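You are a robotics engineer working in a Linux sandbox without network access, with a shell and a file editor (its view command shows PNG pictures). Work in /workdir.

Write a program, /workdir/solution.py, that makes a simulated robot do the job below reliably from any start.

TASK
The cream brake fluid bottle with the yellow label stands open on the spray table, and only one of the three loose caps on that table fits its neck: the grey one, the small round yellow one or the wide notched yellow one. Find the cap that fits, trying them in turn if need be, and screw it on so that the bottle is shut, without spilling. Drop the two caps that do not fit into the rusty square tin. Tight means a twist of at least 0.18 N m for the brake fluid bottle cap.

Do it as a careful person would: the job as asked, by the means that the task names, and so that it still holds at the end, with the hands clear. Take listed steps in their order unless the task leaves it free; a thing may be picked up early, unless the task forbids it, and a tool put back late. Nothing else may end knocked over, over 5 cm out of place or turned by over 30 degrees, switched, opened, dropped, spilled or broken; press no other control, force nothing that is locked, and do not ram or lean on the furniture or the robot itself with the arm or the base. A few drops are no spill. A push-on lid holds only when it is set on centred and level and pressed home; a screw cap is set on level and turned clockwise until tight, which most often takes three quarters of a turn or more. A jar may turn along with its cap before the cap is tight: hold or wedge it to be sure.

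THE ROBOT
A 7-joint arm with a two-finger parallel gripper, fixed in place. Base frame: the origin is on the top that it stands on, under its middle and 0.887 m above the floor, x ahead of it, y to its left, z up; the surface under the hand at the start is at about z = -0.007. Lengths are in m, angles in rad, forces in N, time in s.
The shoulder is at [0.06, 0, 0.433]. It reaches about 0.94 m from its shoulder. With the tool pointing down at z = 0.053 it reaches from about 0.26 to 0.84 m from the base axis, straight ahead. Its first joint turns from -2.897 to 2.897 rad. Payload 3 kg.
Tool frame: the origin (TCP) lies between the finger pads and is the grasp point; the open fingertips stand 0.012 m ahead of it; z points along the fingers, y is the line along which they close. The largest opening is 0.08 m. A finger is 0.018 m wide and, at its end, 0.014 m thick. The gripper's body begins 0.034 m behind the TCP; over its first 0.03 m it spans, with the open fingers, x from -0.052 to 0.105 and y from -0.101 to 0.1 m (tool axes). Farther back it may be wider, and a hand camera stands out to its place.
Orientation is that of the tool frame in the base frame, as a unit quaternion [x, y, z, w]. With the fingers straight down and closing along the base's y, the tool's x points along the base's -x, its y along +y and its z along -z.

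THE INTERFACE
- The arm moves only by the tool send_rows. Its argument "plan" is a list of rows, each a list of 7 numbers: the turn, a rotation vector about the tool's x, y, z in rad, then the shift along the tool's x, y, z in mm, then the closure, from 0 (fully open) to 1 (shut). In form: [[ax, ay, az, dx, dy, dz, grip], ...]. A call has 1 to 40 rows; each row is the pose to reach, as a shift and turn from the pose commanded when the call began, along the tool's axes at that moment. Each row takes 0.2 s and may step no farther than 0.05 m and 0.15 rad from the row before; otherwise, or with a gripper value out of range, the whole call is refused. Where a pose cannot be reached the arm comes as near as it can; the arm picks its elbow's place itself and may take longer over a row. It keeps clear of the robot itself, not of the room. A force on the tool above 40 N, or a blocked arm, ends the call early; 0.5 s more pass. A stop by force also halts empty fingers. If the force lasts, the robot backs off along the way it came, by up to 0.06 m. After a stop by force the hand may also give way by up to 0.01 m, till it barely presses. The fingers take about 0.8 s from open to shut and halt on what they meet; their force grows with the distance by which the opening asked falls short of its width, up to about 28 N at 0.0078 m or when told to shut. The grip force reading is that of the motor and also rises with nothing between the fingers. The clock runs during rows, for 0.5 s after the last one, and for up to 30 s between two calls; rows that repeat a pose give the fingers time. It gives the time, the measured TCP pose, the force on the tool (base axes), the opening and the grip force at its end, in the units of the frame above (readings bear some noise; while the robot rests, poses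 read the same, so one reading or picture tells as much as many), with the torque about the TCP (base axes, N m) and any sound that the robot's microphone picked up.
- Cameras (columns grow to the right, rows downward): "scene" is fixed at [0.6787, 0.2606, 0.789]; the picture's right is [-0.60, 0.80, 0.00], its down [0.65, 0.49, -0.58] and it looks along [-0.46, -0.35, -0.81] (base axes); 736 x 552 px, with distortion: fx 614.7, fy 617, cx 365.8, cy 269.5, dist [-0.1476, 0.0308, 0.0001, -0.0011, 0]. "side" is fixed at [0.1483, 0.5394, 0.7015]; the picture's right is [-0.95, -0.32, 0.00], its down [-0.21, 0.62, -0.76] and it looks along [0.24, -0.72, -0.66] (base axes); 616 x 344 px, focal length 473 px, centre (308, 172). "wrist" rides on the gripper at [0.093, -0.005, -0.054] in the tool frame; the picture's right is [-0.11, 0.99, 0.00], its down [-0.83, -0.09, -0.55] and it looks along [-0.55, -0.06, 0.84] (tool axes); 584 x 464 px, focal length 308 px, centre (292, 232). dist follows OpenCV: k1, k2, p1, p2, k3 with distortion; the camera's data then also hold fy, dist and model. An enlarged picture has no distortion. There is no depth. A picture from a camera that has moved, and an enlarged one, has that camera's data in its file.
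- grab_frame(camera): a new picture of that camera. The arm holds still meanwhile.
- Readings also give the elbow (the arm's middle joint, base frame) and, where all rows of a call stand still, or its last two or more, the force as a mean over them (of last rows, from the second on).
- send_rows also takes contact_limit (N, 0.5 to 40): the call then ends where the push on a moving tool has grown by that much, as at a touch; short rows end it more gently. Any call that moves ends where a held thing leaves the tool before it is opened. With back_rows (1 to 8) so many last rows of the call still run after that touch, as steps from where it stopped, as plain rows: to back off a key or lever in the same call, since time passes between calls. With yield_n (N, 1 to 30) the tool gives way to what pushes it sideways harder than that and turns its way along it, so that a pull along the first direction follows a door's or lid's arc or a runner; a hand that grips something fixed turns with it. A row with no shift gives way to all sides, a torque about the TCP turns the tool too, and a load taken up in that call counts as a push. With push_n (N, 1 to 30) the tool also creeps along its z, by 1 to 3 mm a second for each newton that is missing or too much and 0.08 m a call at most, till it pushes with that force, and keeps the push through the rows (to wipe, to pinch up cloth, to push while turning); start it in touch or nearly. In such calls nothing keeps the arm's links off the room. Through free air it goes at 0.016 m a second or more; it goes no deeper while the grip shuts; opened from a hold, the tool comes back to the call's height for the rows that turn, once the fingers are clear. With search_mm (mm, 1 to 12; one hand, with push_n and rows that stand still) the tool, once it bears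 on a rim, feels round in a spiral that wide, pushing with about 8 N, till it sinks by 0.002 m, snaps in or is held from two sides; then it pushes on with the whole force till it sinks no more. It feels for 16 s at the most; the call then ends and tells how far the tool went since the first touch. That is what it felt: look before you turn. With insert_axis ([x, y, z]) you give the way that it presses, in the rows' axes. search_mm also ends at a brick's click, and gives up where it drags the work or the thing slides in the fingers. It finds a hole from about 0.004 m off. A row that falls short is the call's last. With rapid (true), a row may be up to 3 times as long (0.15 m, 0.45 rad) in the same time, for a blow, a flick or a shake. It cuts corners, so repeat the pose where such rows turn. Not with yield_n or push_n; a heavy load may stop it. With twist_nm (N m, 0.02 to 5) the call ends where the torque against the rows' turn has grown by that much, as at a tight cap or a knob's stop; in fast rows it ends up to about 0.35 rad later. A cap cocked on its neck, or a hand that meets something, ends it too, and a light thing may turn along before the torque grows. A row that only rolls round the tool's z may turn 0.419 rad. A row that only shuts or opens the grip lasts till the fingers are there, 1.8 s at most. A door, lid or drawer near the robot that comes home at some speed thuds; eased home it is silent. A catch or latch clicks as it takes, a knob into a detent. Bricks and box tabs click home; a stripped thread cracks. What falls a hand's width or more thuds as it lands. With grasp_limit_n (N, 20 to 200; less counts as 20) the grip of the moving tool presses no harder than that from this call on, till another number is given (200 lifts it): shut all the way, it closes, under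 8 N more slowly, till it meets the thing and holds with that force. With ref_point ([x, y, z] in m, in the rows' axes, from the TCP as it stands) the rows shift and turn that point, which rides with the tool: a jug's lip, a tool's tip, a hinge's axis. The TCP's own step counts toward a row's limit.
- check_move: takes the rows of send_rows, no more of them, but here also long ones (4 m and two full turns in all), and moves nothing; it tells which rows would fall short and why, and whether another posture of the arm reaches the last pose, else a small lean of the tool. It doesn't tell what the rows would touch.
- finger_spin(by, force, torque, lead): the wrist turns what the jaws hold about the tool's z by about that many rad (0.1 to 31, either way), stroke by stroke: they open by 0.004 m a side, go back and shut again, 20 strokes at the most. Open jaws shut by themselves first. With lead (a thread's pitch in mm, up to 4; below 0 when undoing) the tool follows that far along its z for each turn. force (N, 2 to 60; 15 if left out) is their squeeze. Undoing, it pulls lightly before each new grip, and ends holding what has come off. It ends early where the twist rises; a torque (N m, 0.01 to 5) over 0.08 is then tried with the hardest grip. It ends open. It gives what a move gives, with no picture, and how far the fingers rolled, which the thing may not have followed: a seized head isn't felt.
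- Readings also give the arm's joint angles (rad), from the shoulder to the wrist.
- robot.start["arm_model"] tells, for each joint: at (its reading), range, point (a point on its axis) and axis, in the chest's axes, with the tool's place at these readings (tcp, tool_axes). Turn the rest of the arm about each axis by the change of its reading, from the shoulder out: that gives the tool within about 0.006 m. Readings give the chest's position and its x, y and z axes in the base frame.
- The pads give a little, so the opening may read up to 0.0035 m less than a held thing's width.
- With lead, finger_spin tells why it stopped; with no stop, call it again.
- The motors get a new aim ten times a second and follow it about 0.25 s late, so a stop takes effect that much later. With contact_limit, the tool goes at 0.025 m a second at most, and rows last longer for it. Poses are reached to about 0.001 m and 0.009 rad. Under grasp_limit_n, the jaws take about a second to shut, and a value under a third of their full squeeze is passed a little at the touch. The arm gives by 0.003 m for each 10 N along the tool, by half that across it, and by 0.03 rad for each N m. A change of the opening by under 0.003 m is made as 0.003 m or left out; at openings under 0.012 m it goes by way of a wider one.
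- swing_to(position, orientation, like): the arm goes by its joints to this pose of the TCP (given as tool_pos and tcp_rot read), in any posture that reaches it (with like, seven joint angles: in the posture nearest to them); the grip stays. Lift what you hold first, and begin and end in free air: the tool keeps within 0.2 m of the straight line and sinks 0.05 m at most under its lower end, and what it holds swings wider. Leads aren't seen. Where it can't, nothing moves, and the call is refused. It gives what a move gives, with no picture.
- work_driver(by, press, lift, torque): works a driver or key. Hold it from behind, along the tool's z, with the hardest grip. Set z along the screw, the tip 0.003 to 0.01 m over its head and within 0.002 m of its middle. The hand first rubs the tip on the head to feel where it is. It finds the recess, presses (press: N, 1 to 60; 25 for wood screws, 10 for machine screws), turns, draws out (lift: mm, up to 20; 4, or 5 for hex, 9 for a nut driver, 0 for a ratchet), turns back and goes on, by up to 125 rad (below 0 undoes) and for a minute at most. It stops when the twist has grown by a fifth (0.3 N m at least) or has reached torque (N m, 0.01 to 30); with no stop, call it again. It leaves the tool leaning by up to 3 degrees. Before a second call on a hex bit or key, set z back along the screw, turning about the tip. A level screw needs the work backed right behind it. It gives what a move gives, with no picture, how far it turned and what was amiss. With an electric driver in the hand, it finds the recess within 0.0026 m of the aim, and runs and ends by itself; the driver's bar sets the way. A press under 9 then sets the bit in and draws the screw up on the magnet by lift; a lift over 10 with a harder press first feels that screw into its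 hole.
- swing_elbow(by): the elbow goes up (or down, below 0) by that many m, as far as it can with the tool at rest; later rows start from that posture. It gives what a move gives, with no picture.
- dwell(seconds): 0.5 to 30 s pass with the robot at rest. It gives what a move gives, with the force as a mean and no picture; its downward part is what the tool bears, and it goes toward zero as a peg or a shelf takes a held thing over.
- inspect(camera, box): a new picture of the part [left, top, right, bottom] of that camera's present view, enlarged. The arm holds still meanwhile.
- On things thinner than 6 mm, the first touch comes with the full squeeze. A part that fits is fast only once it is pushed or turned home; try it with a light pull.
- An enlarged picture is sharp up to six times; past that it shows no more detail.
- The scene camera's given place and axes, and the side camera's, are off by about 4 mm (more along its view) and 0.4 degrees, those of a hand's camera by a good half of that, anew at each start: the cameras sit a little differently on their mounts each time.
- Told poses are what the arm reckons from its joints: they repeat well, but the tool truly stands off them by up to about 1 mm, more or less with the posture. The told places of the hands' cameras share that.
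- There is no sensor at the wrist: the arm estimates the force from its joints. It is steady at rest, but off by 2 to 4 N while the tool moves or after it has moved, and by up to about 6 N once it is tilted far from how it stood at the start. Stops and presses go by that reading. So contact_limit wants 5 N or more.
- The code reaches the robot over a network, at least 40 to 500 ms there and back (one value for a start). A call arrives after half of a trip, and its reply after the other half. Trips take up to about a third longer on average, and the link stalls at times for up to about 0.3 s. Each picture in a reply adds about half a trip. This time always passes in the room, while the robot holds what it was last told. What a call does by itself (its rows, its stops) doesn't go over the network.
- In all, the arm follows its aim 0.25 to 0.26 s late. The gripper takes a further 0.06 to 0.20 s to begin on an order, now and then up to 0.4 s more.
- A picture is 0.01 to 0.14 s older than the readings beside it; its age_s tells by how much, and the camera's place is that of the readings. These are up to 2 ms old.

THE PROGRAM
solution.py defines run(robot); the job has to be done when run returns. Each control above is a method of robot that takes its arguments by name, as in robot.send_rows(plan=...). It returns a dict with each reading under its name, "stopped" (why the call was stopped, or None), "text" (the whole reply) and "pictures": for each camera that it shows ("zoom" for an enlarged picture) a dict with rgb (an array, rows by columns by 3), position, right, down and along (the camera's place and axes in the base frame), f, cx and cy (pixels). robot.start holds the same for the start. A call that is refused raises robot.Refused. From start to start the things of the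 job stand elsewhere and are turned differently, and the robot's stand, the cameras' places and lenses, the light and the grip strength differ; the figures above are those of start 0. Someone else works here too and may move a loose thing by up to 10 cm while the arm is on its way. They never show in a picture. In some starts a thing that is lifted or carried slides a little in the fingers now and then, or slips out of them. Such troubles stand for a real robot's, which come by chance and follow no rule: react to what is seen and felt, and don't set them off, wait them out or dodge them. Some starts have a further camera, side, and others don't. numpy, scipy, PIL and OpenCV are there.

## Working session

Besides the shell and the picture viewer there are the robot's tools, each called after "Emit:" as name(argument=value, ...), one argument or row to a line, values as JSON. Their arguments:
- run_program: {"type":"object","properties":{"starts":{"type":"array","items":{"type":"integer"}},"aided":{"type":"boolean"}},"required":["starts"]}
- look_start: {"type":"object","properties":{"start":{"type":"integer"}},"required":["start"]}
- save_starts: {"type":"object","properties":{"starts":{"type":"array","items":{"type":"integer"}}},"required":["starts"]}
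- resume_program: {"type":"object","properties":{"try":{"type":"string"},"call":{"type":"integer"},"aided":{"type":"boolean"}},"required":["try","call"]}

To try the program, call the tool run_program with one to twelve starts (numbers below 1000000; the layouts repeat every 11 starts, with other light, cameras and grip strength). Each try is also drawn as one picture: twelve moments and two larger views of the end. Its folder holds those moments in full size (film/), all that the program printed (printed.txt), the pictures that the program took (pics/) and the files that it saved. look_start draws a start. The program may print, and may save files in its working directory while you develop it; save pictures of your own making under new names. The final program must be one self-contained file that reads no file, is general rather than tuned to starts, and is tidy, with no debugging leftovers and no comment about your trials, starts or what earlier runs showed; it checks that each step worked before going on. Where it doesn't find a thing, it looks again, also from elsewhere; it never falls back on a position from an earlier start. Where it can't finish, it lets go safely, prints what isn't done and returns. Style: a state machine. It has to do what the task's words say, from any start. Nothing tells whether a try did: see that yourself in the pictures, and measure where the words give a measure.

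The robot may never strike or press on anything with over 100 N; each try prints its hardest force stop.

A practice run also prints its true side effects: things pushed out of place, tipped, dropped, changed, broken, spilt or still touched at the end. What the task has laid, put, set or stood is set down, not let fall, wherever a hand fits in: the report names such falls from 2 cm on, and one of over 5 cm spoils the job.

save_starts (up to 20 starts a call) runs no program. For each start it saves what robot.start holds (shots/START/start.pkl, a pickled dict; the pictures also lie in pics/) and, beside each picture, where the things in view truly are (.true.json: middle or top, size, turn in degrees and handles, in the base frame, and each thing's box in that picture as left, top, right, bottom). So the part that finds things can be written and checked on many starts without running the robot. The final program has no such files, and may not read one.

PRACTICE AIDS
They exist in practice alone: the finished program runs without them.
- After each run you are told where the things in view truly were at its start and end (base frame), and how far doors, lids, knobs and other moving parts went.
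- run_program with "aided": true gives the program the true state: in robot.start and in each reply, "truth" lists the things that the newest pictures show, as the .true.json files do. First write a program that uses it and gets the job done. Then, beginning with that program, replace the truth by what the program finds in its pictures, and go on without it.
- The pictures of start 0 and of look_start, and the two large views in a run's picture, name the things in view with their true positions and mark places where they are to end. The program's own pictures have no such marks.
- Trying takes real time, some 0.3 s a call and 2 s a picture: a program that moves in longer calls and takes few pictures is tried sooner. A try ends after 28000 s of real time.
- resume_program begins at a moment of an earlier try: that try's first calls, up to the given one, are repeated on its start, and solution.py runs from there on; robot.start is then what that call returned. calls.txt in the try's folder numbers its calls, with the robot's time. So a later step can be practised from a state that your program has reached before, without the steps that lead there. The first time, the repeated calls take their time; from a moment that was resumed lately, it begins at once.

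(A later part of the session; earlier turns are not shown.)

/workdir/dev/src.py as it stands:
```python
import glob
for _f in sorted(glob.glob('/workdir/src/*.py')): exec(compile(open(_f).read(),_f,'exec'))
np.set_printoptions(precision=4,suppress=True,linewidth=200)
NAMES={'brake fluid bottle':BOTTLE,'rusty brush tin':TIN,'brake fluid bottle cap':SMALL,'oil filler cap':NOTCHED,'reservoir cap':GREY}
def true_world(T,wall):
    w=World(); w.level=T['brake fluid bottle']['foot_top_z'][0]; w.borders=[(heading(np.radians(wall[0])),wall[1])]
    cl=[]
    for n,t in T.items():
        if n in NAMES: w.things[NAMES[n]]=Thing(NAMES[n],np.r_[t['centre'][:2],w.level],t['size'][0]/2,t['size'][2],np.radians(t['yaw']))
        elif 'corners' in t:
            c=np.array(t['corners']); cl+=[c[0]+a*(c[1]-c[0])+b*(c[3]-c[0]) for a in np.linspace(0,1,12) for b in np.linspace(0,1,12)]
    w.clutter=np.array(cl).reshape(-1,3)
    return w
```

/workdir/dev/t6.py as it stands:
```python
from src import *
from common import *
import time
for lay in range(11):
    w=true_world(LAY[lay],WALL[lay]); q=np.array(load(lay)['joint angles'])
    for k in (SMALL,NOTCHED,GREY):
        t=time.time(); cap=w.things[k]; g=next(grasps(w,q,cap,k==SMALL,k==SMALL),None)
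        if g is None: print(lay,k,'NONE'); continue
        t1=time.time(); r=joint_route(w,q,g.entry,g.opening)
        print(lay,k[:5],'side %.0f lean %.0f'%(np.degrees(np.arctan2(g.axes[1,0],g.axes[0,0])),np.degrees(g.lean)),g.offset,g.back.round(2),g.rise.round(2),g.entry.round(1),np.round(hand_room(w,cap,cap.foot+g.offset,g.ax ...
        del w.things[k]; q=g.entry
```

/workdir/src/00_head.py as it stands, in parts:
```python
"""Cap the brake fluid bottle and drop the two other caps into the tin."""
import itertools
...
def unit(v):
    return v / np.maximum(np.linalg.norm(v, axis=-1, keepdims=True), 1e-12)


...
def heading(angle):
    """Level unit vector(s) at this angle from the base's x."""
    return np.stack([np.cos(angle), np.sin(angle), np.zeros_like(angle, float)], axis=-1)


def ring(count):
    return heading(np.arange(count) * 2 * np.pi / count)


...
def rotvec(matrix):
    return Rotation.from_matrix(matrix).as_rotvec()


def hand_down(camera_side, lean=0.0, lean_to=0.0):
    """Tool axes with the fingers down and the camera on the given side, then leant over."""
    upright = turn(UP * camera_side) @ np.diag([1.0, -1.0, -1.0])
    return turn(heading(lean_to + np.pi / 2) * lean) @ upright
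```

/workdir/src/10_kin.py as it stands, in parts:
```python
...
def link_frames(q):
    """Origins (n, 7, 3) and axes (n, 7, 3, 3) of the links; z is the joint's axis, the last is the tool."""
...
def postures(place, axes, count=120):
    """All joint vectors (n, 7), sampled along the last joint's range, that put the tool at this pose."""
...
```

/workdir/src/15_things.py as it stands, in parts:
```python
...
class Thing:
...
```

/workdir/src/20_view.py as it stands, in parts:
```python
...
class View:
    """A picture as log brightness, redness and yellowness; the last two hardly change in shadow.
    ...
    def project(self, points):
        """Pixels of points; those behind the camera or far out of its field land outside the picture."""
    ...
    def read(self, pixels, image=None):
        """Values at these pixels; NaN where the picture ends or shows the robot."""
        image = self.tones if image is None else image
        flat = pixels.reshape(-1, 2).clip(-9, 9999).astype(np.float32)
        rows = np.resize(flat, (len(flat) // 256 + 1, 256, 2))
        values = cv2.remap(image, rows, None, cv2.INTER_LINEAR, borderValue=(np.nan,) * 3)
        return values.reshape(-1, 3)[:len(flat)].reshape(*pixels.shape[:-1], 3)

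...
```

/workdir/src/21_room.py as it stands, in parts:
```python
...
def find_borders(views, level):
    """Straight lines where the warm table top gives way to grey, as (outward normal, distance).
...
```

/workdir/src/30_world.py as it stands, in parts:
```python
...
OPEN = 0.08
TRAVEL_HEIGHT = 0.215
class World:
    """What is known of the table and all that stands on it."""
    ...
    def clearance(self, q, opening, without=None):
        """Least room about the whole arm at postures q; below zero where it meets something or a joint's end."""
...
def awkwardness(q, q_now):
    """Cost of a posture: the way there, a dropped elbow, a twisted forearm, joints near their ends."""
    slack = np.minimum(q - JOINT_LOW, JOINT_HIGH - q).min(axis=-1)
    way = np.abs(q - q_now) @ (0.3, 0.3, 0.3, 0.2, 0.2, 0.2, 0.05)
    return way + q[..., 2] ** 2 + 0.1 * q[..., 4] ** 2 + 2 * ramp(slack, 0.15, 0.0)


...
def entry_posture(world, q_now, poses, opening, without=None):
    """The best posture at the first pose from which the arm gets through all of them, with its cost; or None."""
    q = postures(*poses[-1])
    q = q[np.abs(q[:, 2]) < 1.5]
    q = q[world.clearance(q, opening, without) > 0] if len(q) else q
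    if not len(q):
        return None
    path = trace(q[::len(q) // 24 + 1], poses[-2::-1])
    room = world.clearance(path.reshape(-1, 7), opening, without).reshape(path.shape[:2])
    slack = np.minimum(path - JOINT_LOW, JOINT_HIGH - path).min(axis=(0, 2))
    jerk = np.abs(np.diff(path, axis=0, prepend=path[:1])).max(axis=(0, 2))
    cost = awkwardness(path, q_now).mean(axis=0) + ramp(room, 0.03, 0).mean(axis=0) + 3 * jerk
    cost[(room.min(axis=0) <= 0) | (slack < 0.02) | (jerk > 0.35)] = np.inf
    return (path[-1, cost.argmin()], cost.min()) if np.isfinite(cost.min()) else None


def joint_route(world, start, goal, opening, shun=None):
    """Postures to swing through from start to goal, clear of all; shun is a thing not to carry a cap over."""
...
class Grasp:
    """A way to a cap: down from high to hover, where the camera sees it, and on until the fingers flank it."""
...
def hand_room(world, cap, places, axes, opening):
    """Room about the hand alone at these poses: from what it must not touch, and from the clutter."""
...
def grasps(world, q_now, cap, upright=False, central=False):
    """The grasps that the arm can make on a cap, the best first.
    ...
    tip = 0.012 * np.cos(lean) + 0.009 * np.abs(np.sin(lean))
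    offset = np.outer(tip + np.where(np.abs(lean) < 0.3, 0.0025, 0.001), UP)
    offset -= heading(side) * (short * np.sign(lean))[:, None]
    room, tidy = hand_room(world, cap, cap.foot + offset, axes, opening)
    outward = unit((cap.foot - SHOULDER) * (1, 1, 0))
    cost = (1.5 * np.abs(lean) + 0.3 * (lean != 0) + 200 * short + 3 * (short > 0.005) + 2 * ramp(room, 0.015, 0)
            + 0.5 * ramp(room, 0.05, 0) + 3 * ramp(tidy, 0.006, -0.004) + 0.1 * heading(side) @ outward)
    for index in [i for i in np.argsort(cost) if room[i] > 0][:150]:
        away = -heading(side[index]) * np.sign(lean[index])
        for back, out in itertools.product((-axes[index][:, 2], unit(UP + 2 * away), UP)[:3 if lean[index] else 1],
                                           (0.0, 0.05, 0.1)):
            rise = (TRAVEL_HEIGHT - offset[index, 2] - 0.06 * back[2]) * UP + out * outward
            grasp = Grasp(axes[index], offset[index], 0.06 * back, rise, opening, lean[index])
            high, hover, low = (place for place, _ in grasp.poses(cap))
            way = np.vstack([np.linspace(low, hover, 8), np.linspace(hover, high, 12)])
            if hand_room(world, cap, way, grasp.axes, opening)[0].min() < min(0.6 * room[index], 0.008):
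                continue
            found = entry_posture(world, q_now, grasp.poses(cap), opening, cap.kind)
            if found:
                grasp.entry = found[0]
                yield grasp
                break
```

```bash
cd /workdir && cat > src/40_arm.py <<'E'

# ---------------------------------------------------------------- the robot

class Setback(Exception):
    """A step did not go as planned."""


class Arm:
    """The robot's calls, with its newest readings."""

    def __init__(self, robot):
        self.robot = robot
        self.grip = 0.0
        self.whites = {}
        self.take(robot.start)
        self.first_views = [self.view(camera, picture) for camera, picture in robot.start["pictures"].items()]
        self.fixed_cameras = [camera for camera in robot.start["pictures"] if camera != "wrist"]

    def take(self, reply):
        """Note a reply's readings; False if the call was stopped."""
        self.q = np.array(reply["joint angles"], float)
        self.place = np.array(reply["tool_pos"], float)
        self.axes = Rotation.from_quat(reply["tcp_rot"]).as_matrix()
        self.opening = reply["opening"]
        self.force = np.array(reply["force"], float)
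        self.twist = reply["wrist_torque"][2]
        return not reply["stopped"]

    def send(self, rows, **options):
        """Rows are turns and shifts (m) along the tool's axes."""
        plan = [[*(np.asarray(row) * (1, 1, 1, 1000, 1000, 1000)).tolist(), self.grip] for row in rows]
        return self.take(self.robot.send_rows(plan=plan, **options))

    def go(self, place, axes=None, pace=0.025, **options):
        """Go straight to a pose; False if something stopped the tool."""
        spin = np.zeros(3) if axes is None else rotvec(self.axes.T @ axes)
        shift = (place - self.place) @ self.axes
        count = min(int(max(np.linalg.norm(shift) / pace, np.linalg.norm(spin) / 0.14)) + 1, 40)
        return self.send(np.linspace(np.zeros(6), np.r_[spin, shift], count + 1)[1:], **options)

    def reach(self, place, axes=None, **options):
        if not self.go(place, axes, **options) or np.linalg.norm(place - self.place) > 0.005:
            raise Setback("the hand did not get where it was sent")

    def roll(self, angle, **options):
        count = int(abs(angle) / 0.3) + 1
        return self.send([(0, 0, angle * (k + 1) / count, 0, 0, 0) for k in range(count)], **options)

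    def stay(self, count=1, **options):
        return self.send(np.zeros((count, 6)), **options)

    def jaws(self, opening):
        self.grip = float(np.clip(1 - opening / OPEN, 0, 1))
        self.stay()

    def swing(self, goal):
        pieces = int(np.max(np.abs(goal - self.q) * (1, 1.5, 1, 1.5, 1, 1, 0.3))) + 1
        for q in np.linspace(self.q, goal, pieces + 1)[1:]:
            origins, frames = link_frames(q)
            reply = self.robot.swing_to(position=origins[0, 6].tolist(), like=q.tolist(),
                                        orientation=Rotation.from_matrix(frames[0, 6]).as_quat().tolist())
            if not self.take(reply):
                raise Setback("the arm was stopped on its way")

    def view(self, camera, picture):
        view = View(picture, self.q, self.opening, camera == "wrist", self.whites.get(camera))
        self.whites[camera] = view.white
        return view

    def look(self, camera="wrist"):
        return self.view(camera, self.robot.grab_frame(camera=camera)["pictures"][camera])

    def look_closer(self, view, points):
        """An enlarged picture of the part of the hand camera's present view that holds these points."""
        pixels = view.project(points).clip(0, view.rgb.shape[1::-1])
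        box = np.r_[pixels.min(axis=0), pixels.max(axis=0)].round().astype(int).tolist()
        return self.view("wrist", self.robot.inspect(camera="wrist", box=box)["pictures"]["zoom"])
E
python3 - <<'E'
import re
p='/workdir/src/30_world.py'; s=open(p).read()
old=s[s.index("        away = -heading(side[index])"):]
new='''        away = -heading(side[index]) * np.sign(lean[index])
        for back in (-axes[index][:, 2], unit(UP + 2 * away), UP)[:3 if lean[index] else 1]:
            options = []
            for out in (0.0, 0.05, 0.1, 0.15):
                rise = (TRAVEL_HEIGHT - offset[index, 2] - 0.06 * back[2]) * UP + out * outward
                grasp = Grasp(axes[index], offset[index], 0.06 * back, rise, opening, lean[index])
                high, hover, low = (place for place, _ in grasp.poses(cap))
                way = np.vstack([np.linspace(low, hover, 8), np.linspace(hover, high, 12)])
                if hand_room(world, cap, way, grasp.axes, opening)[0].min() >= min(0.6 * room[index], 0.008):
                    strain, grasp.entry = entry_posture(world, q_now, grasp.poses(cap), opening, cap.kind)
                    options.append((strain + 5 * out, out, grasp))
            if options and np.isfinite(min(options)[0]):
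                yield min(options)[2]
                break


def station(world, q_now, top, bottom, opening, without, spans=(0.0,), sides=np.radians(np.arange(0, 360, 15))):
    """How the upright hand can come down from top to bottom and there turn clockwise by one of the spans.

    Gives the posture at the top, the camera's side and the first span for which there is room.
    """
    for span in spans:
        options = []
        for side in sides:
            poses = [(top, hand_down(side))] + [(bottom, hand_down(side - a)) for a in np.unique([0, span / 2, span])]
            strain, entry = entry_posture(world, q_now, poses, opening, without)
            options.append((strain, side, entry))
        strain, side, entry = min(options)
        if np.isfinite(strain):
            return entry, side, span
    raise Setback(f"there is no room for the hand over the {without}")
'''
s=s.replace(old,new)
s=s.replace('''"""The best posture at the first pose from which the arm gets through all of them, with its cost; or None."""''','''"""The cost and the best posture at the first pose from which the arm gets through all of them."""''')
s=s.replace('''    if not len(q):
        return None
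''','''    if not len(q):
        return np.inf, None
''').replace("    return (path[-1, cost.argmin()], cost.min()) if np.isfinite(cost.min()) else None\n","    return cost.min(), path[-1, cost.argmin()]\n")
open(p,'w').write(s)
E
cd dev && python3 t6.py
```

```text
0 small side -150 lean 0 [0.     0.     0.0145] [-0.   -0.    0.06] [ 0.04 -0.03  0.14] [ 0.1  0.2 -0.8  2.5 -2.8 -0.5  1.6] [0.034 0.065] 0.2s 3 0.1s
0 notch side 142 lean -25 [0.     0.     0.0157] [-0.02  0.02  0.05] [0.   0.   0.14] [ 2.1  0.5 -1.3  2.9  0.8  0.1  0.8] [0.008 0.053] 0.5s 3 0.2s
0 grey  side -158 lean 0 [0.     0.     0.0145] [-0.   -0.    0.06] [ 0.05 -0.01  0.14] [-0.9  0.2  0.8  2.6  2.8 -0.4 -3.3] [0.021 0.065] 0.4s 3 0.2s
1 small side -135 lean 0 [0.     0.     0.0145] [-0.   -0.    0.06] [0.   0.   0.14] [ 0.8  0.3  0.   2.3 -0.   0.5  0. ] [0.032 0.009] 0.1s 1 0.0s
1 notch side -128 lean 0 [0.     0.     0.0145] [-0.   -0.    0.06] [0.07 0.07 0.14] [ 0.7 -0.   0.1  2.8  0.   0.4 -0.1] [0.023 0.065] 0.5s 1 0.0s
1 grey  side -165 lean -10 [0.     0.     0.0159] [-0.01 -0.    0.06] [0.   0.   0.14] [ 1.1 -0.  -0.3  2.8 -0.5  0.2  1. ] [0.015 0.062] 0.5s 1 0.0s
2 small side 75 lean 0 [0.     0.     0.0145] [-0.   -0.    0.06] [0.   0.   0.14] [-1.5 -0.1 -0.2  2.9 -0.   0.3  0.2] [0.05  0.051] 0.3s 1 0.0s
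2 notch side 172 lean 0 [0.     0.     0.0145] [-0.   -0.    0.06] [ 0.05 -0.01  0.14] [-0.3 -0.1  0.2  2.8  0.   0.4 -0. ] [0.099 0.064] 0.5s 1 0.0s
2 grey  side -68 lean 0 [0.     0.     0.0145] [-0.   -0.    0.06] [-0.01 -0.05  0.14] [-0.9  0.2 -1.   2.6 -2.8 -0.5 -1. ] [0.032 0.065] 0.4s 1 0.0s
3 small side -142 lean 0 [0.     0.     0.0145] [-0.   -0.    0.06] [ 0.1  -0.01  0.14] [ 0.6  0.3 -0.8  2.5 -2.7 -0.5  2. ] [0.024 0.065] 0.3s 1 0.0s
3 notch side 135 lean 0 [0.     0.     0.0145] [-0.   -0.    0.06] [0.04 0.03 0.14] [ 0.5 -0.   0.2  2.8  0.   0.4  1.4] [0.02  0.065] 0.5s 1 0.0s
3 grey  side 172 lean 50 [0.     0.     0.0156] [0.   0.   0.06] [ 0.05 -0.01  0.14] [-0.1 -0.  -0.1  2.8 -0.   1.2 -0. ] [0.009 0.05 ] 0.5s 3 0.1s
4 small side -158 lean 0 [0.     0.     0.0145] [-0.   -0.    0.06] [0.08 0.05 0.14] [ 0.4  0.   0.2  2.8 -0.   0.4  0.2] [0.042 0.065] 0.2s 3 0.1s
4 notch side -68 lean 0 [0.     0.     0.0145] [-0.   -0.    0.06] [0.   0.   0.14] [ 0.8 -0.   0.3  2.8  0.   0.3 -0.9] [0.038 0.065] 0.5s 1 0.0s
4 grey  side -128 lean 45 [0.     0.     0.0158] [0.03 0.03 0.04] [0.   0.   0.16] [0.8 0.1 0.3 2.7 0.1 1.2 0.1] [0.004 0.05 ] 0.4s 3 0.1s
5 small side 150 lean 0 [0.     0.     0.0145] [-0.   -0.    0.06] [0.   0.   0.14] [-0.3 -0.1  0.2  3.   0.1  0.3  0.3] [0.016 0.058] 0.1s 1 0.0s
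5 notch side 75 lean 0 [0.     0.     0.0145] [-0.   -0.    0.06] [0.   0.   0.14] [-0.3  0.4  0.8  2.4 -0.5  0.5 -3.5] [0.048 0.065] 0.4s 3 0.2s
5 grey  side -120 lean -10 [0.     0.     0.0159] [-0.01 -0.01  0.06] [0.   0.   0.14] [-0.4  0.1  0.1  2.7 -2.7 -0.4  1.3] [0.017 0.064] 0.4s 1 0.0s
6 small side -68 lean 0 [0.     0.     0.0145] [-0.   -0.    0.06] [0.   0.   0.14] [-0.9 -0.   0.2  2.8  0.   0.3 -2.7] [0.014 0.016] 0.1s 3 0.1s
6 notch side 180 lean 0 [0.     0.     0.0145] [-0.   -0.    0.06] [0.05 0.01 0.14] [ 0.3 -0.  -0.   2.9 -0.   0.3  0.2] [0.047 0.065] 0.5s 1 0.0s
6 grey  side 172 lean 0 [0.     0.     0.0145] [-0.   -0.    0.06] [ 0.09 -0.12  0.14] [-0.9  0.  -0.   2.7  0.   0.4 -0.8] [0.04  0.064] 0.5s 1 0.0s
7 small side 135 lean 0 [0.     0.     0.0145] [-0.   -0.    0.06] [0.   0.   0.14] [-0.7 -0.1 -0.2  2.9 -0.   0.3 -0. ] [0.051 0.037] 0.2s 1 0.0s
7 notch side 142 lean 0 [0.     0.     0.0145] [-0.   -0.    0.06] [0.05 0.01 0.14] [-0.5  0.2  0.7  2.5  2.8 -0.5 -2. ] [0.05  0.065] 0.4s 1 0.0s
7 grey  side 128 lean 0 [0.     0.     0.0145] [-0.   -0.    0.06] [0.   0.   0.14] [-1.5  0.2  1.   2.6  2.7 -0.4 -2.3] [0.05  0.065] 0.4s 1 0.0s
8 small side 135 lean 0 [0.     0.     0.0145] [-0.   -0.    0.06] [0.05 0.   0.14] [ 0.7  0.2 -0.7  2.6 -2.8 -0.4 -2.7] [0.045 0.033] 0.2s 1 0.0s
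8 notch side -98 lean 0 [0.     0.     0.0145] [-0.   -0.    0.06] [0.   0.   0.14] [ 1.1  0.3  0.2  2.4 -0.1  0.5  0. ] [0.028 0.065] 0.4s 1 0.0s
8 grey  side -158 lean 50 [0.0129 0.0054 0.0156] [0.04 0.02 0.04] [0.   0.   0.16] [ 0.3 -0.   0.1  2.9 -0.   1.2 -0. ] [0.002 0.05 ] 0.4s 3 0.1s
9 small side 142 lean 0 [0.     0.     0.0145] [-0.   -0.    0.06] [0.   0.   0.14] [-0.8 -0.1  0.1  2.9  0.   0.3 -0.1] [0.075 0.02 ] 0.2s 1 0.0s
9 notch side -135 lean 0 [0.     0.     0.0145] [-0.   -0.    0.06] [0.05 0.01 0.14] [-0.6  0.2  0.9  2.6  2.8 -0.4 -3.3] [0.03  0.065] 0.4s 1 0.0s
9 grey  side 135 lean 0 [0.     0.     0.0145] [-0.   -0.    0.06] [ 0.05 -0.01  0.14] [-1.1  0.2  0.9  2.6  2.8 -0.5 -2.2] [0.034 0.065] 0.5s 1 0.0s
10 small side 90 lean 0 [0.     0.     0.0145] [-0.   -0.    0.06] [ 0.07 -0.07  0.14] [-0.8 -0.  -0.   2.8 -0.   0.3  0.7] [0.047 0.065] 0.2s 1 0.0s
10 notch side -150 lean -5 [0.     0.     0.0152] [-0.   -0.    0.06] [0.1  0.02 0.14] [-0.   0.   0.2  2.8  0.1  0.2 -0.4] [0.017 0.065] 0.4s 1 0.0s
10 grey  side -38 lean 0 [0.     0.     0.0145] [-0.   -0.    0.06] [ 0.04 -0.03  0.14] [-1.3  0.2  0.9  2.6  2.8 -0.4  0.5] [0.039 0.065] 0.5s 1 0.0s
```

```bash
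cd /workdir && sed -i 's/+ 0.1 \* q\[..., 4\] \*\* 2/+ 0.4 * q[..., 4] ** 2/' src/30_world.py && (cd dev && python3 t6.py | cut -c1-20,70-) && cat > dev/aided1.py <<'E'

import pickle, time
_LOG=open('log.txt','w')
def log(*a): print(*a,file=_LOG,flush=True)
np.set_printoptions(precision=4,suppress=True,linewidth=200)
NAMES={'brake fluid bottle':BOTTLE,'rusty brush tin':TIN,'brake fluid bottle cap':SMALL,'oil filler cap':NOTCHED,'reservoir cap':GREY}
class Spy:
    def __init__(s,robot):
        s._r=robot; s.start=robot.start; s.Refused=robot.Refused; s.T={}; s.shots=[]; s.tag='start'; s.last=robot.start; s.n=0; s.note(robot.start)
    def note(s,r):
        if 'tool_pos' in r: s.last=r
        for t in r.get('truth',[]): 
            o=s.T.get(t['name'])
            if o and np.linalg.norm(np.array(o['centre'])-t['centre'])>0.004 and t['centre'][2]<0.09: log('   MOVED',t['name'],o['centre'],t['centre'],t.get('tilt'),'at',s.tag)
            s.T[t['name']]=t
        for k,p in r.get('pictures',{}).items():
            s.shots.append(dict(n=s.n,tag=s.tag,cam=k,pic=p,q=s.last['joint angles'],opening=s.last['opening'],place=s.last['tool_pos'],rot=s.last['tcp_rot'],T=dict(s.T)))
    def __getattr__(s,name):
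        def call(**kw):
            s.n+=1
            r=getattr(s._r,name)(**kw); s.note(r)
            if r['stopped'] or 'sound' in r['text'] or 'reach' in r['text']: log('   call',s.n,name,[l for l in r['text'].split('\n') if l.startswith('stopped') or 'sound' in l or 'reach' in l][:3], r.get('tool_pos'))
            if name=='swing_to' and np.abs(np.array(kw['like'])-r['joint angles']).max()>0.05: log('   swing off',np.array(kw['like']),r['joint angles'])
            return r
        return call

def run(robot):
    spy=Spy(robot)
    try: work(spy)
    except (Setback,robot.Refused) as e: log('FAILED',repr(e)); print('FAILED',repr(e))
    finally: pickle.dump(spy.shots,open('shots.pkl','wb'))

def work(spy):
    arm=Arm(spy); w=World()
    def sync():
        cl=[]
        for n,t in spy.T.items():
            if n==  'brake fluid bottle': w.level=t['foot_top_z'][0]
            if n in NAMES and NAMES[n] not in gone: w.things[NAMES[n]]=Thing(NAMES[n],np.r_[t['centre'][:2],t['foot_top_z'][0]],t['size'][0]/2,t['size'][2],np.radians(t['yaw']))
            elif 'corners' in t and n not in NAMES:
                c=np.array(t['corners']); cl+=[c[0]+a*(c[1]-c[0])+b*(c[3]-c[0]) for a in np.linspace(0,1,12) for b in np.linspace(0,1,12)]
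        w.clutter=np.array(cl).reshape(-1,3)
    gone=set()
    def look(tag,cams=('wrist',)):
        spy.tag=tag; v=[arm.look(c) for c in cams]; sync(); return v[0]
    ALL=['wrist']+arm.fixed_cameras
    def travel(goal,shun=None):
        route=joint_route(w,arm.q,goal,arm.opening,shun)
        if route is None: raise Setback('no route')
        for q in route: arm.swing(q)
    def inhand(tag,kind):
        v=look(tag)
        if kind==SMALL: arm.look_closer(v,arm.place+(CUBE*(0.024,0.028,0.012)+(0,0,0.008))@arm.axes.T)
        t=[t for n,t in spy.T.items() if NAMES.get(n)==kind][0]
        log('   inhand',tag,'t=%.1f'%spy.last['clock'],1000*(np.array(t['centre'])-arm.place)@arm.axes,t.get('tilt'),arm.opening,spy.last['gripper_force'])
    w.borders=find_borders(arm.first_views,-0.005); log('borders',w.borders)
    def perch(b):
        q=postures(SHOULDER*(1,1,0)+0.335*heading(0.0)+0.42*UP,hand_down(0.0,np.radians(25),np.pi),600)
        q=q[np.argmin(np.abs(q[:,[0,2,4]]).sum(axis=1))].copy(); q[0]+=b; return q
    b0=np.arctan2(arm.place[1],arm.place[0]-0.06)
    wall=np.arctan2(w.borders[0][0][1],w.borders[0][0][0])
    for k in (0,1,2,-1,-2,-3):
        b=b0+k*np.radians(40); d=(b-wall+np.pi)%(2*np.pi)-np.pi
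        if not (-np.radians(22)<d<np.radians(110) or k==0) or w.clearance(perch(b),OPEN)[0]<0: continue
        travel(perch(b)); look('survey')
    look('survey',arm.fixed_cameras)
    log(w.things.keys())
    SP=np.radians([180,150,120,90,60,30])
    for attempt in range(3):
        bt=w.things[BOTTLE]
        entry,side,span=station(w,arm.q,bt.top+0.12*UP,bt.top+0.05*UP,OPEN,BOTTLE,SP); log('measure',entry,side,span)
        travel(entry); look('neck0',ALL)
        if np.linalg.norm(w.things[BOTTLE].foot-bt.foot)<0.003: break
    for h,s in ((0.12,side),(0.05,side),(0.05,side-span/2),(0.05,side-span),(0.12,side-span)):
        arm.reach(bt.top+h*UP,hand_down(s)); v=look('neck'); arm.look_closer(v,bt.top+CUBE*(0.024,0.024,0.008))
    for kind in (SMALL,NOTCHED,GREY):
        for attempt in range(4):
            gone.discard(kind); sync()
            cap=w.things[kind]
            g=next(grasps(w,arm.q,cap,kind==SMALL,kind==SMALL),None)
            if g is None: raise Setback('no grasp '+kind)
            log(kind,'grasp',g.lean,g.offset,g.entry)
            arm.jaws(OPEN); travel(g.entry); look('high '+kind,ALL)
            if np.linalg.norm(w.things[kind].foot-cap.foot)>0.003: continue
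            high,hover,low=g.poses(cap)
            arm.jaws(g.opening); arm.reach(*hover); look('hover '+kind)
            if np.linalg.norm(w.things[kind].foot-cap.foot)>0.003: arm.reach(*high); continue
            arm.reach(*low,pace=0.005,contact_limit=10); look('low '+kind)
            if np.linalg.norm(w.things[kind].foot-cap.foot)>0.003: arm.reach(*hover); arm.reach(*high); continue
            arm.jaws(0); gone.add(kind); del w.things[kind]; inhand('gripped '+kind,kind)
            def lost():
                if arm.opening>0.01 and not spy.last['stopped']: return False
                log('LOST',spy.last['text']); arm.stay(5); arm.jaws(OPEN); arm.go(np.r_[arm.place[:2],max(0.25,arm.place[2])]); look('lost '+kind,ALL); log([t for n,t in spy.T.items() if NAMES.get(n)==kind]); return True
            arm.go(*hover)
            if lost(): continue
            inhand('lifted '+kind,kind)
            arm.go(*high)
            if lost(): continue
            inhand('up '+kind,kind)
            goal=BOTTLE if kind==SMALL else TIN
            try:
                for a2 in range(3):
                    bt=w.things[goal]
                    entry,side,span=station(w,arm.q,bt.top+0.09*UP,bt.top+(0.008 if kind==SMALL else -0.012)*UP,g.opening,goal,SP if kind==SMALL else (0.,))
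                    log('station',entry,side,span)
                    travel(entry,w.things[TIN] if kind==SMALL else None); look('over '+kind,ALL)
                    if np.linalg.norm(w.things[goal].foot-bt.foot)<0.003: break
            except Setback as e: log(e)
            if lost(): continue
            inhand('over2 '+kind,kind)
            R=hand_down(side)
            if kind!=SMALL:
                arm.go(bt.top-0.012*UP,R,contact_limit=10); inhand('intin '+kind,kind); arm.jaws(arm.opening+0.012); arm.stay(3); arm.go(bt.top+0.09*UP); arm.jaws(OPEN); look('dropped '+kind,ALL); break
            arm.go(bt.top+0.05*UP,R); v=look('seat0'); arm.look_closer(v,bt.top+CUBE*(0.024,0.024,0.008))
            ok=False
            for off in [np.zeros(3),*0.0012*ring(6)]:
                aim=bt.top+off
                arm.go(aim+0.025*UP,R,pace=0.005); arm.go(aim+0.021*UP,R,pace=0.002); arm.go(aim,R,pace=0.001,contact_limit=6)
                if arm.opening<0.01: break
                inhand('peck',kind)
                dz=spy.T['brake fluid bottle cap']['centre'][2]-bt.top[2]; log('peck',off,arm.place-bt.top,dz)
                if dz<0.004: ok=True; break
            if not ok:
                lost(); continue
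            def yaws(): return spy.T['brake fluid bottle cap']['yaw'],spy.T['brake fluid bottle']['yaw'],spy.T['brake fluid bottle']['centre'],spy.T['brake fluid bottle cap']['centre'],spy.T['brake fluid bottle'].get('tilt')
            done=False
            for stroke in range(4):
                arm.stay(5,push_n=30); y0=yaws()[1]; log('stroke',arm.place,yaws())
                for k in range(int(span/0.39)):
                    tw=[]
                    for j in range(5): arm.roll(0.078,push_n=30); tw.append(arm.twist)
                    look('screw',('side',)); log('  ',arm.place,arm.force,tw,'%.3f'%np.mean(tw),yaws())
                    if abs((yaws()[1]-y0+180)%360-180)>12: done=True; break
                    y0=yaws()[1]
                arm.stay(5,push_n=1); arm.jaws(0.045); look('open',('wrist',)); log('  open',yaws())
                if done: break
                arm.roll(-(k+1)*0.39); arm.jaws(0)
            arm.go(bt.top+0.09*UP); arm.jaws(OPEN); look('shut',ALL)
            break
    look('end',ALL)
E
cat src/*.py dev/aided1.py > solution.py
```

```text
0 small side -150 le 0.13 -0.08  0.14] [ 0.8  0.1 -1.3  2.8  0.2  0.4 -1.2] [0.034 0.065] 0.2s 1 0.0s
0 notch side 142 lea[0.05 0.01 0.14] [ 1.9  0.5 -1.2  2.8  0.4  0.1  1. ] [0.008 0.053] 0.5s 1 0.0s
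0 grey  side -158 le 0.05 -0.01  0.14] [ 2.   0.9 -1.7  3.   1.4  0.9 -1.4] [0.021 0.065] 0.4s 1 0.0s
1 small side -135 le0.   0.   0.14] [ 0.8  0.3  0.   2.3 -0.   0.5  0. ] [0.032 0.009] 0.1s 1 0.0s
1 notch side -128 le0.07 0.07 0.14] [ 0.7 -0.   0.1  2.8  0.   0.4 -0.1] [0.023 0.065] 0.4s 1 0.0s
1 grey  side -165 le [0.   0.   0.14] [ 1.5 -0.  -0.7  2.8 -0.5  0.2  1. ] [0.015 0.062] 0.4s 1 0.0s
2 small side 75 lean   0.   0.14] [-1.5 -0.1 -0.2  2.9 -0.   0.3  0.2] [0.05  0.051] 0.3s 1 0.0s
2 notch side 172 lea0.05 -0.01  0.14] [-0.3 -0.1  0.2  2.8  0.   0.4 -0. ] [0.099 0.064] 0.5s 1 0.0s
2 grey  side -68 lea0.03 -0.15  0.14] [-0.   0.6 -1.5  2.7  1.   0.7  1.9] [0.032 0.065] 0.4s 3 0.1s
3 small side -142 le 0.15 -0.01  0.14] [ 1.7  0.4 -1.6  2.8  0.8  0.5 -1.3] [0.024 0.065] 0.3s 3 0.1s
3 notch side 135 lea.04 0.03 0.14] [ 0.8 -0.  -0.2  2.8 -0.   0.4  1.4] [0.02  0.065] 0.5s 3 0.1s
3 grey  side 172 lea05 -0.01  0.14] [-0.  -0.  -0.2  2.8 -0.   1.2 -0. ] [0.009 0.05 ] 0.5s 3 0.1s
4 small side -158 le0.08 0.05 0.14] [ 0.4  0.   0.2  2.8 -0.   0.4  0.2] [0.042 0.065] 0.2s 3 0.1s
4 notch side -68 lea.   0.   0.14] [ 1.2 -0.  -0.1  2.8 -0.   0.3 -0.9] [0.038 0.065] 0.5s 1 0.0s
4 grey  side -128 le   0.   0.16] [ 1.1  0.1 -0.1  2.7  0.1  1.2  0. ] [0.004 0.05 ] 0.4s 3 0.1s
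5 small side 150 lea.   0.   0.14] [-0.3 -0.1  0.2  3.   0.1  0.3  0.3] [0.016 0.058] 0.1s 1 0.0s
5 notch side 75 lean   0.   0.14] [-0.2  0.3  0.7  2.4 -0.4  0.5 -3.6] [0.048 0.065] 0.5s 1 0.0s
5 grey  side -120 le [ 0.1  -0.    0.14] [-0.1 -0.   0.   2.8  0.6  0.3 -1.6] [0.017 0.064] 0.4s 1 0.0s
6 small side -68 lea.   0.   0.14] [-0.9 -0.   0.2  2.8  0.   0.3 -2.7] [0.014 0.016] 0.1s 3 0.1s
6 notch side 180 lea.05 0.01 0.14] [ 0.3 -0.  -0.   2.9 -0.   0.3  0.2] [0.047 0.065] 0.5s 1 0.0s
6 grey  side 172 lea0.09 -0.12  0.14] [-0.9  0.  -0.   2.7  0.   0.4 -0.8] [0.04  0.064] 0.5s 1 0.0s
7 small side 135 lea.   0.   0.14] [-0.7 -0.1 -0.2  2.9 -0.   0.3 -0. ] [0.051 0.037] 0.3s 1 0.0s
7 notch side 142 lea.15 0.02 0.14] [ 1.2  0.  -1.   2.8  0.1  0.4  0.8] [0.05  0.065] 0.5s 1 0.0s
7 grey  side 128 lea0.12 -0.09  0.14] [-0.4  0.1 -0.2  2.7  0.   0.4  0.3] [0.05  0.065] 0.5s 1 0.0s
8 small side 135 lea.1  0.   0.14] [ 2.   0.6 -1.6  2.9  1.1  0.7  0. ] [0.045 0.033] 0.2s 3 0.3s
8 notch side -98 lea.   0.   0.14] [ 1.8  0.3 -0.4  2.4  0.2  0.5 -0.2] [0.028 0.065] 0.4s 3 0.3s
8 grey  side -158 le   0.   0.16] [ 0.7 -0.  -0.4  2.9 -0.   1.2  0. ] [0.002 0.05 ] 0.5s 3 0.1s
9 small side 142 lea.   0.   0.14] [-0.8 -0.1  0.1  2.9  0.   0.3 -0.1] [0.075 0.02 ] 0.2s 1 0.0s
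9 notch side -135 le0.15 0.04 0.14] [-0.8 -0.1  1.1  2.8  0.2  0.4 -0.7] [0.03  0.065] 0.6s 1 0.0s
9 grey  side 135 lea0.14 -0.04  0.14] [ 0.7 -0.1 -1.   2.8 -0.1  0.4  0.6] [0.034 0.065] 0.5s 1 0.0s
10 small side 90 lea0.07 -0.07  0.14] [-0.8 -0.  -0.   2.8 -0.   0.3  0.7] [0.047 0.065] 0.3s 1 0.0s
10 notch side -150 l [0.1  0.02 0.14] [-0.   0.   0.2  2.8  0.1  0.2 -0.4] [0.017 0.065] 0.4s 1 0.0s
10 grey  side -38 le 0.13 -0.08  0.14] [-1.7 -0.1  1.1  2.8  0.1  0.3 -3.2] [0.039 0.065] 0.5s 1 0.0s
```

Emit:
run_program(
  starts=[0,7],
  aided=true,
)

```text
start 0: the program ran to its end; ended at 283 s after 225 calls; force stops 1, the hardest at 46 N; side effects: reservoir/cap is still touched; picture: runs/017_start0/film.png
truly, at the start (base frame, m): brake fluid bottle middle [0.391, -0.054, 0.066], turned 56.0 degrees; reservoir cap middle [0.279, -0.032, 0.0], turned 11.0 degrees; rusty brush tin middle [0.492, 0.033, 0.056], turned 50.0 degrees; oil filler cap middle [0.421, 0.113, 0.003], turned 17.0 degrees; waxing sponge middle [0.446, -0.206, 0.011]; brake fluid bottle cap middle [0.261, -0.124, 0.0], turned 10.0 degrees; sanding block middle [0.727, 0.023, 0.008], turned -165.0 degrees
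truly, at the end (base frame, m): 
FAILED Refused('it found no way there; nothing moved')

start 7: the program ran to its end; ended at 188 s after 226 calls; force stops 0; side effects: none; picture: runs/017_start7/film.png
truly, at the start (base frame, m): brake fluid bottle middle [0.448, -0.285, 0.068], turned -83.0 degrees; reservoir cap middle [0.277, -0.153, 0.002], turned -41.0 degrees; rusty brush tin middle [0.49, -0.016, 0.058], turned 104.0 degrees; oil filler cap middle [0.294, 0.035, 0.005], turned 7.0 degrees; brake fluid bottle cap middle [0.301, -0.254, 0.002], turned -43.0 degrees
truly, at the end (base frame, m): brake fluid bottle middle [0.448, -0.285, 0.068], turned -131.0 degrees; reservoir cap middle [0.49, -0.015, 0.024], turned -6.0 degrees; rusty brush tin middle [0.49, -0.016, 0.058], turned 104.0 degrees; oil filler cap middle [0.492, -0.019, 0.007], turned 2.0 degrees; brake fluid bottle cap middle [0.448, -0.285, 0.137], turned 79.0 degrees; freshly painted fuel flap middle [0.825, 0.107, 0.002], turned -178.0 degrees; spray table right drawer middle [0.237, 0.009, -0.144], slid to 0.0 (shut 0.0, open 0.336)
truly, parts that move: spray table right drawer slides from 0 (shut) to 336 (open) mm: 0 at the start, 0 to 0 on the way, 0 at the end; spray table left drawer slides from 0 (shut) to 336 (open) mm: 0 at the start, 0 to 0 on the way, 0 at the end
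```

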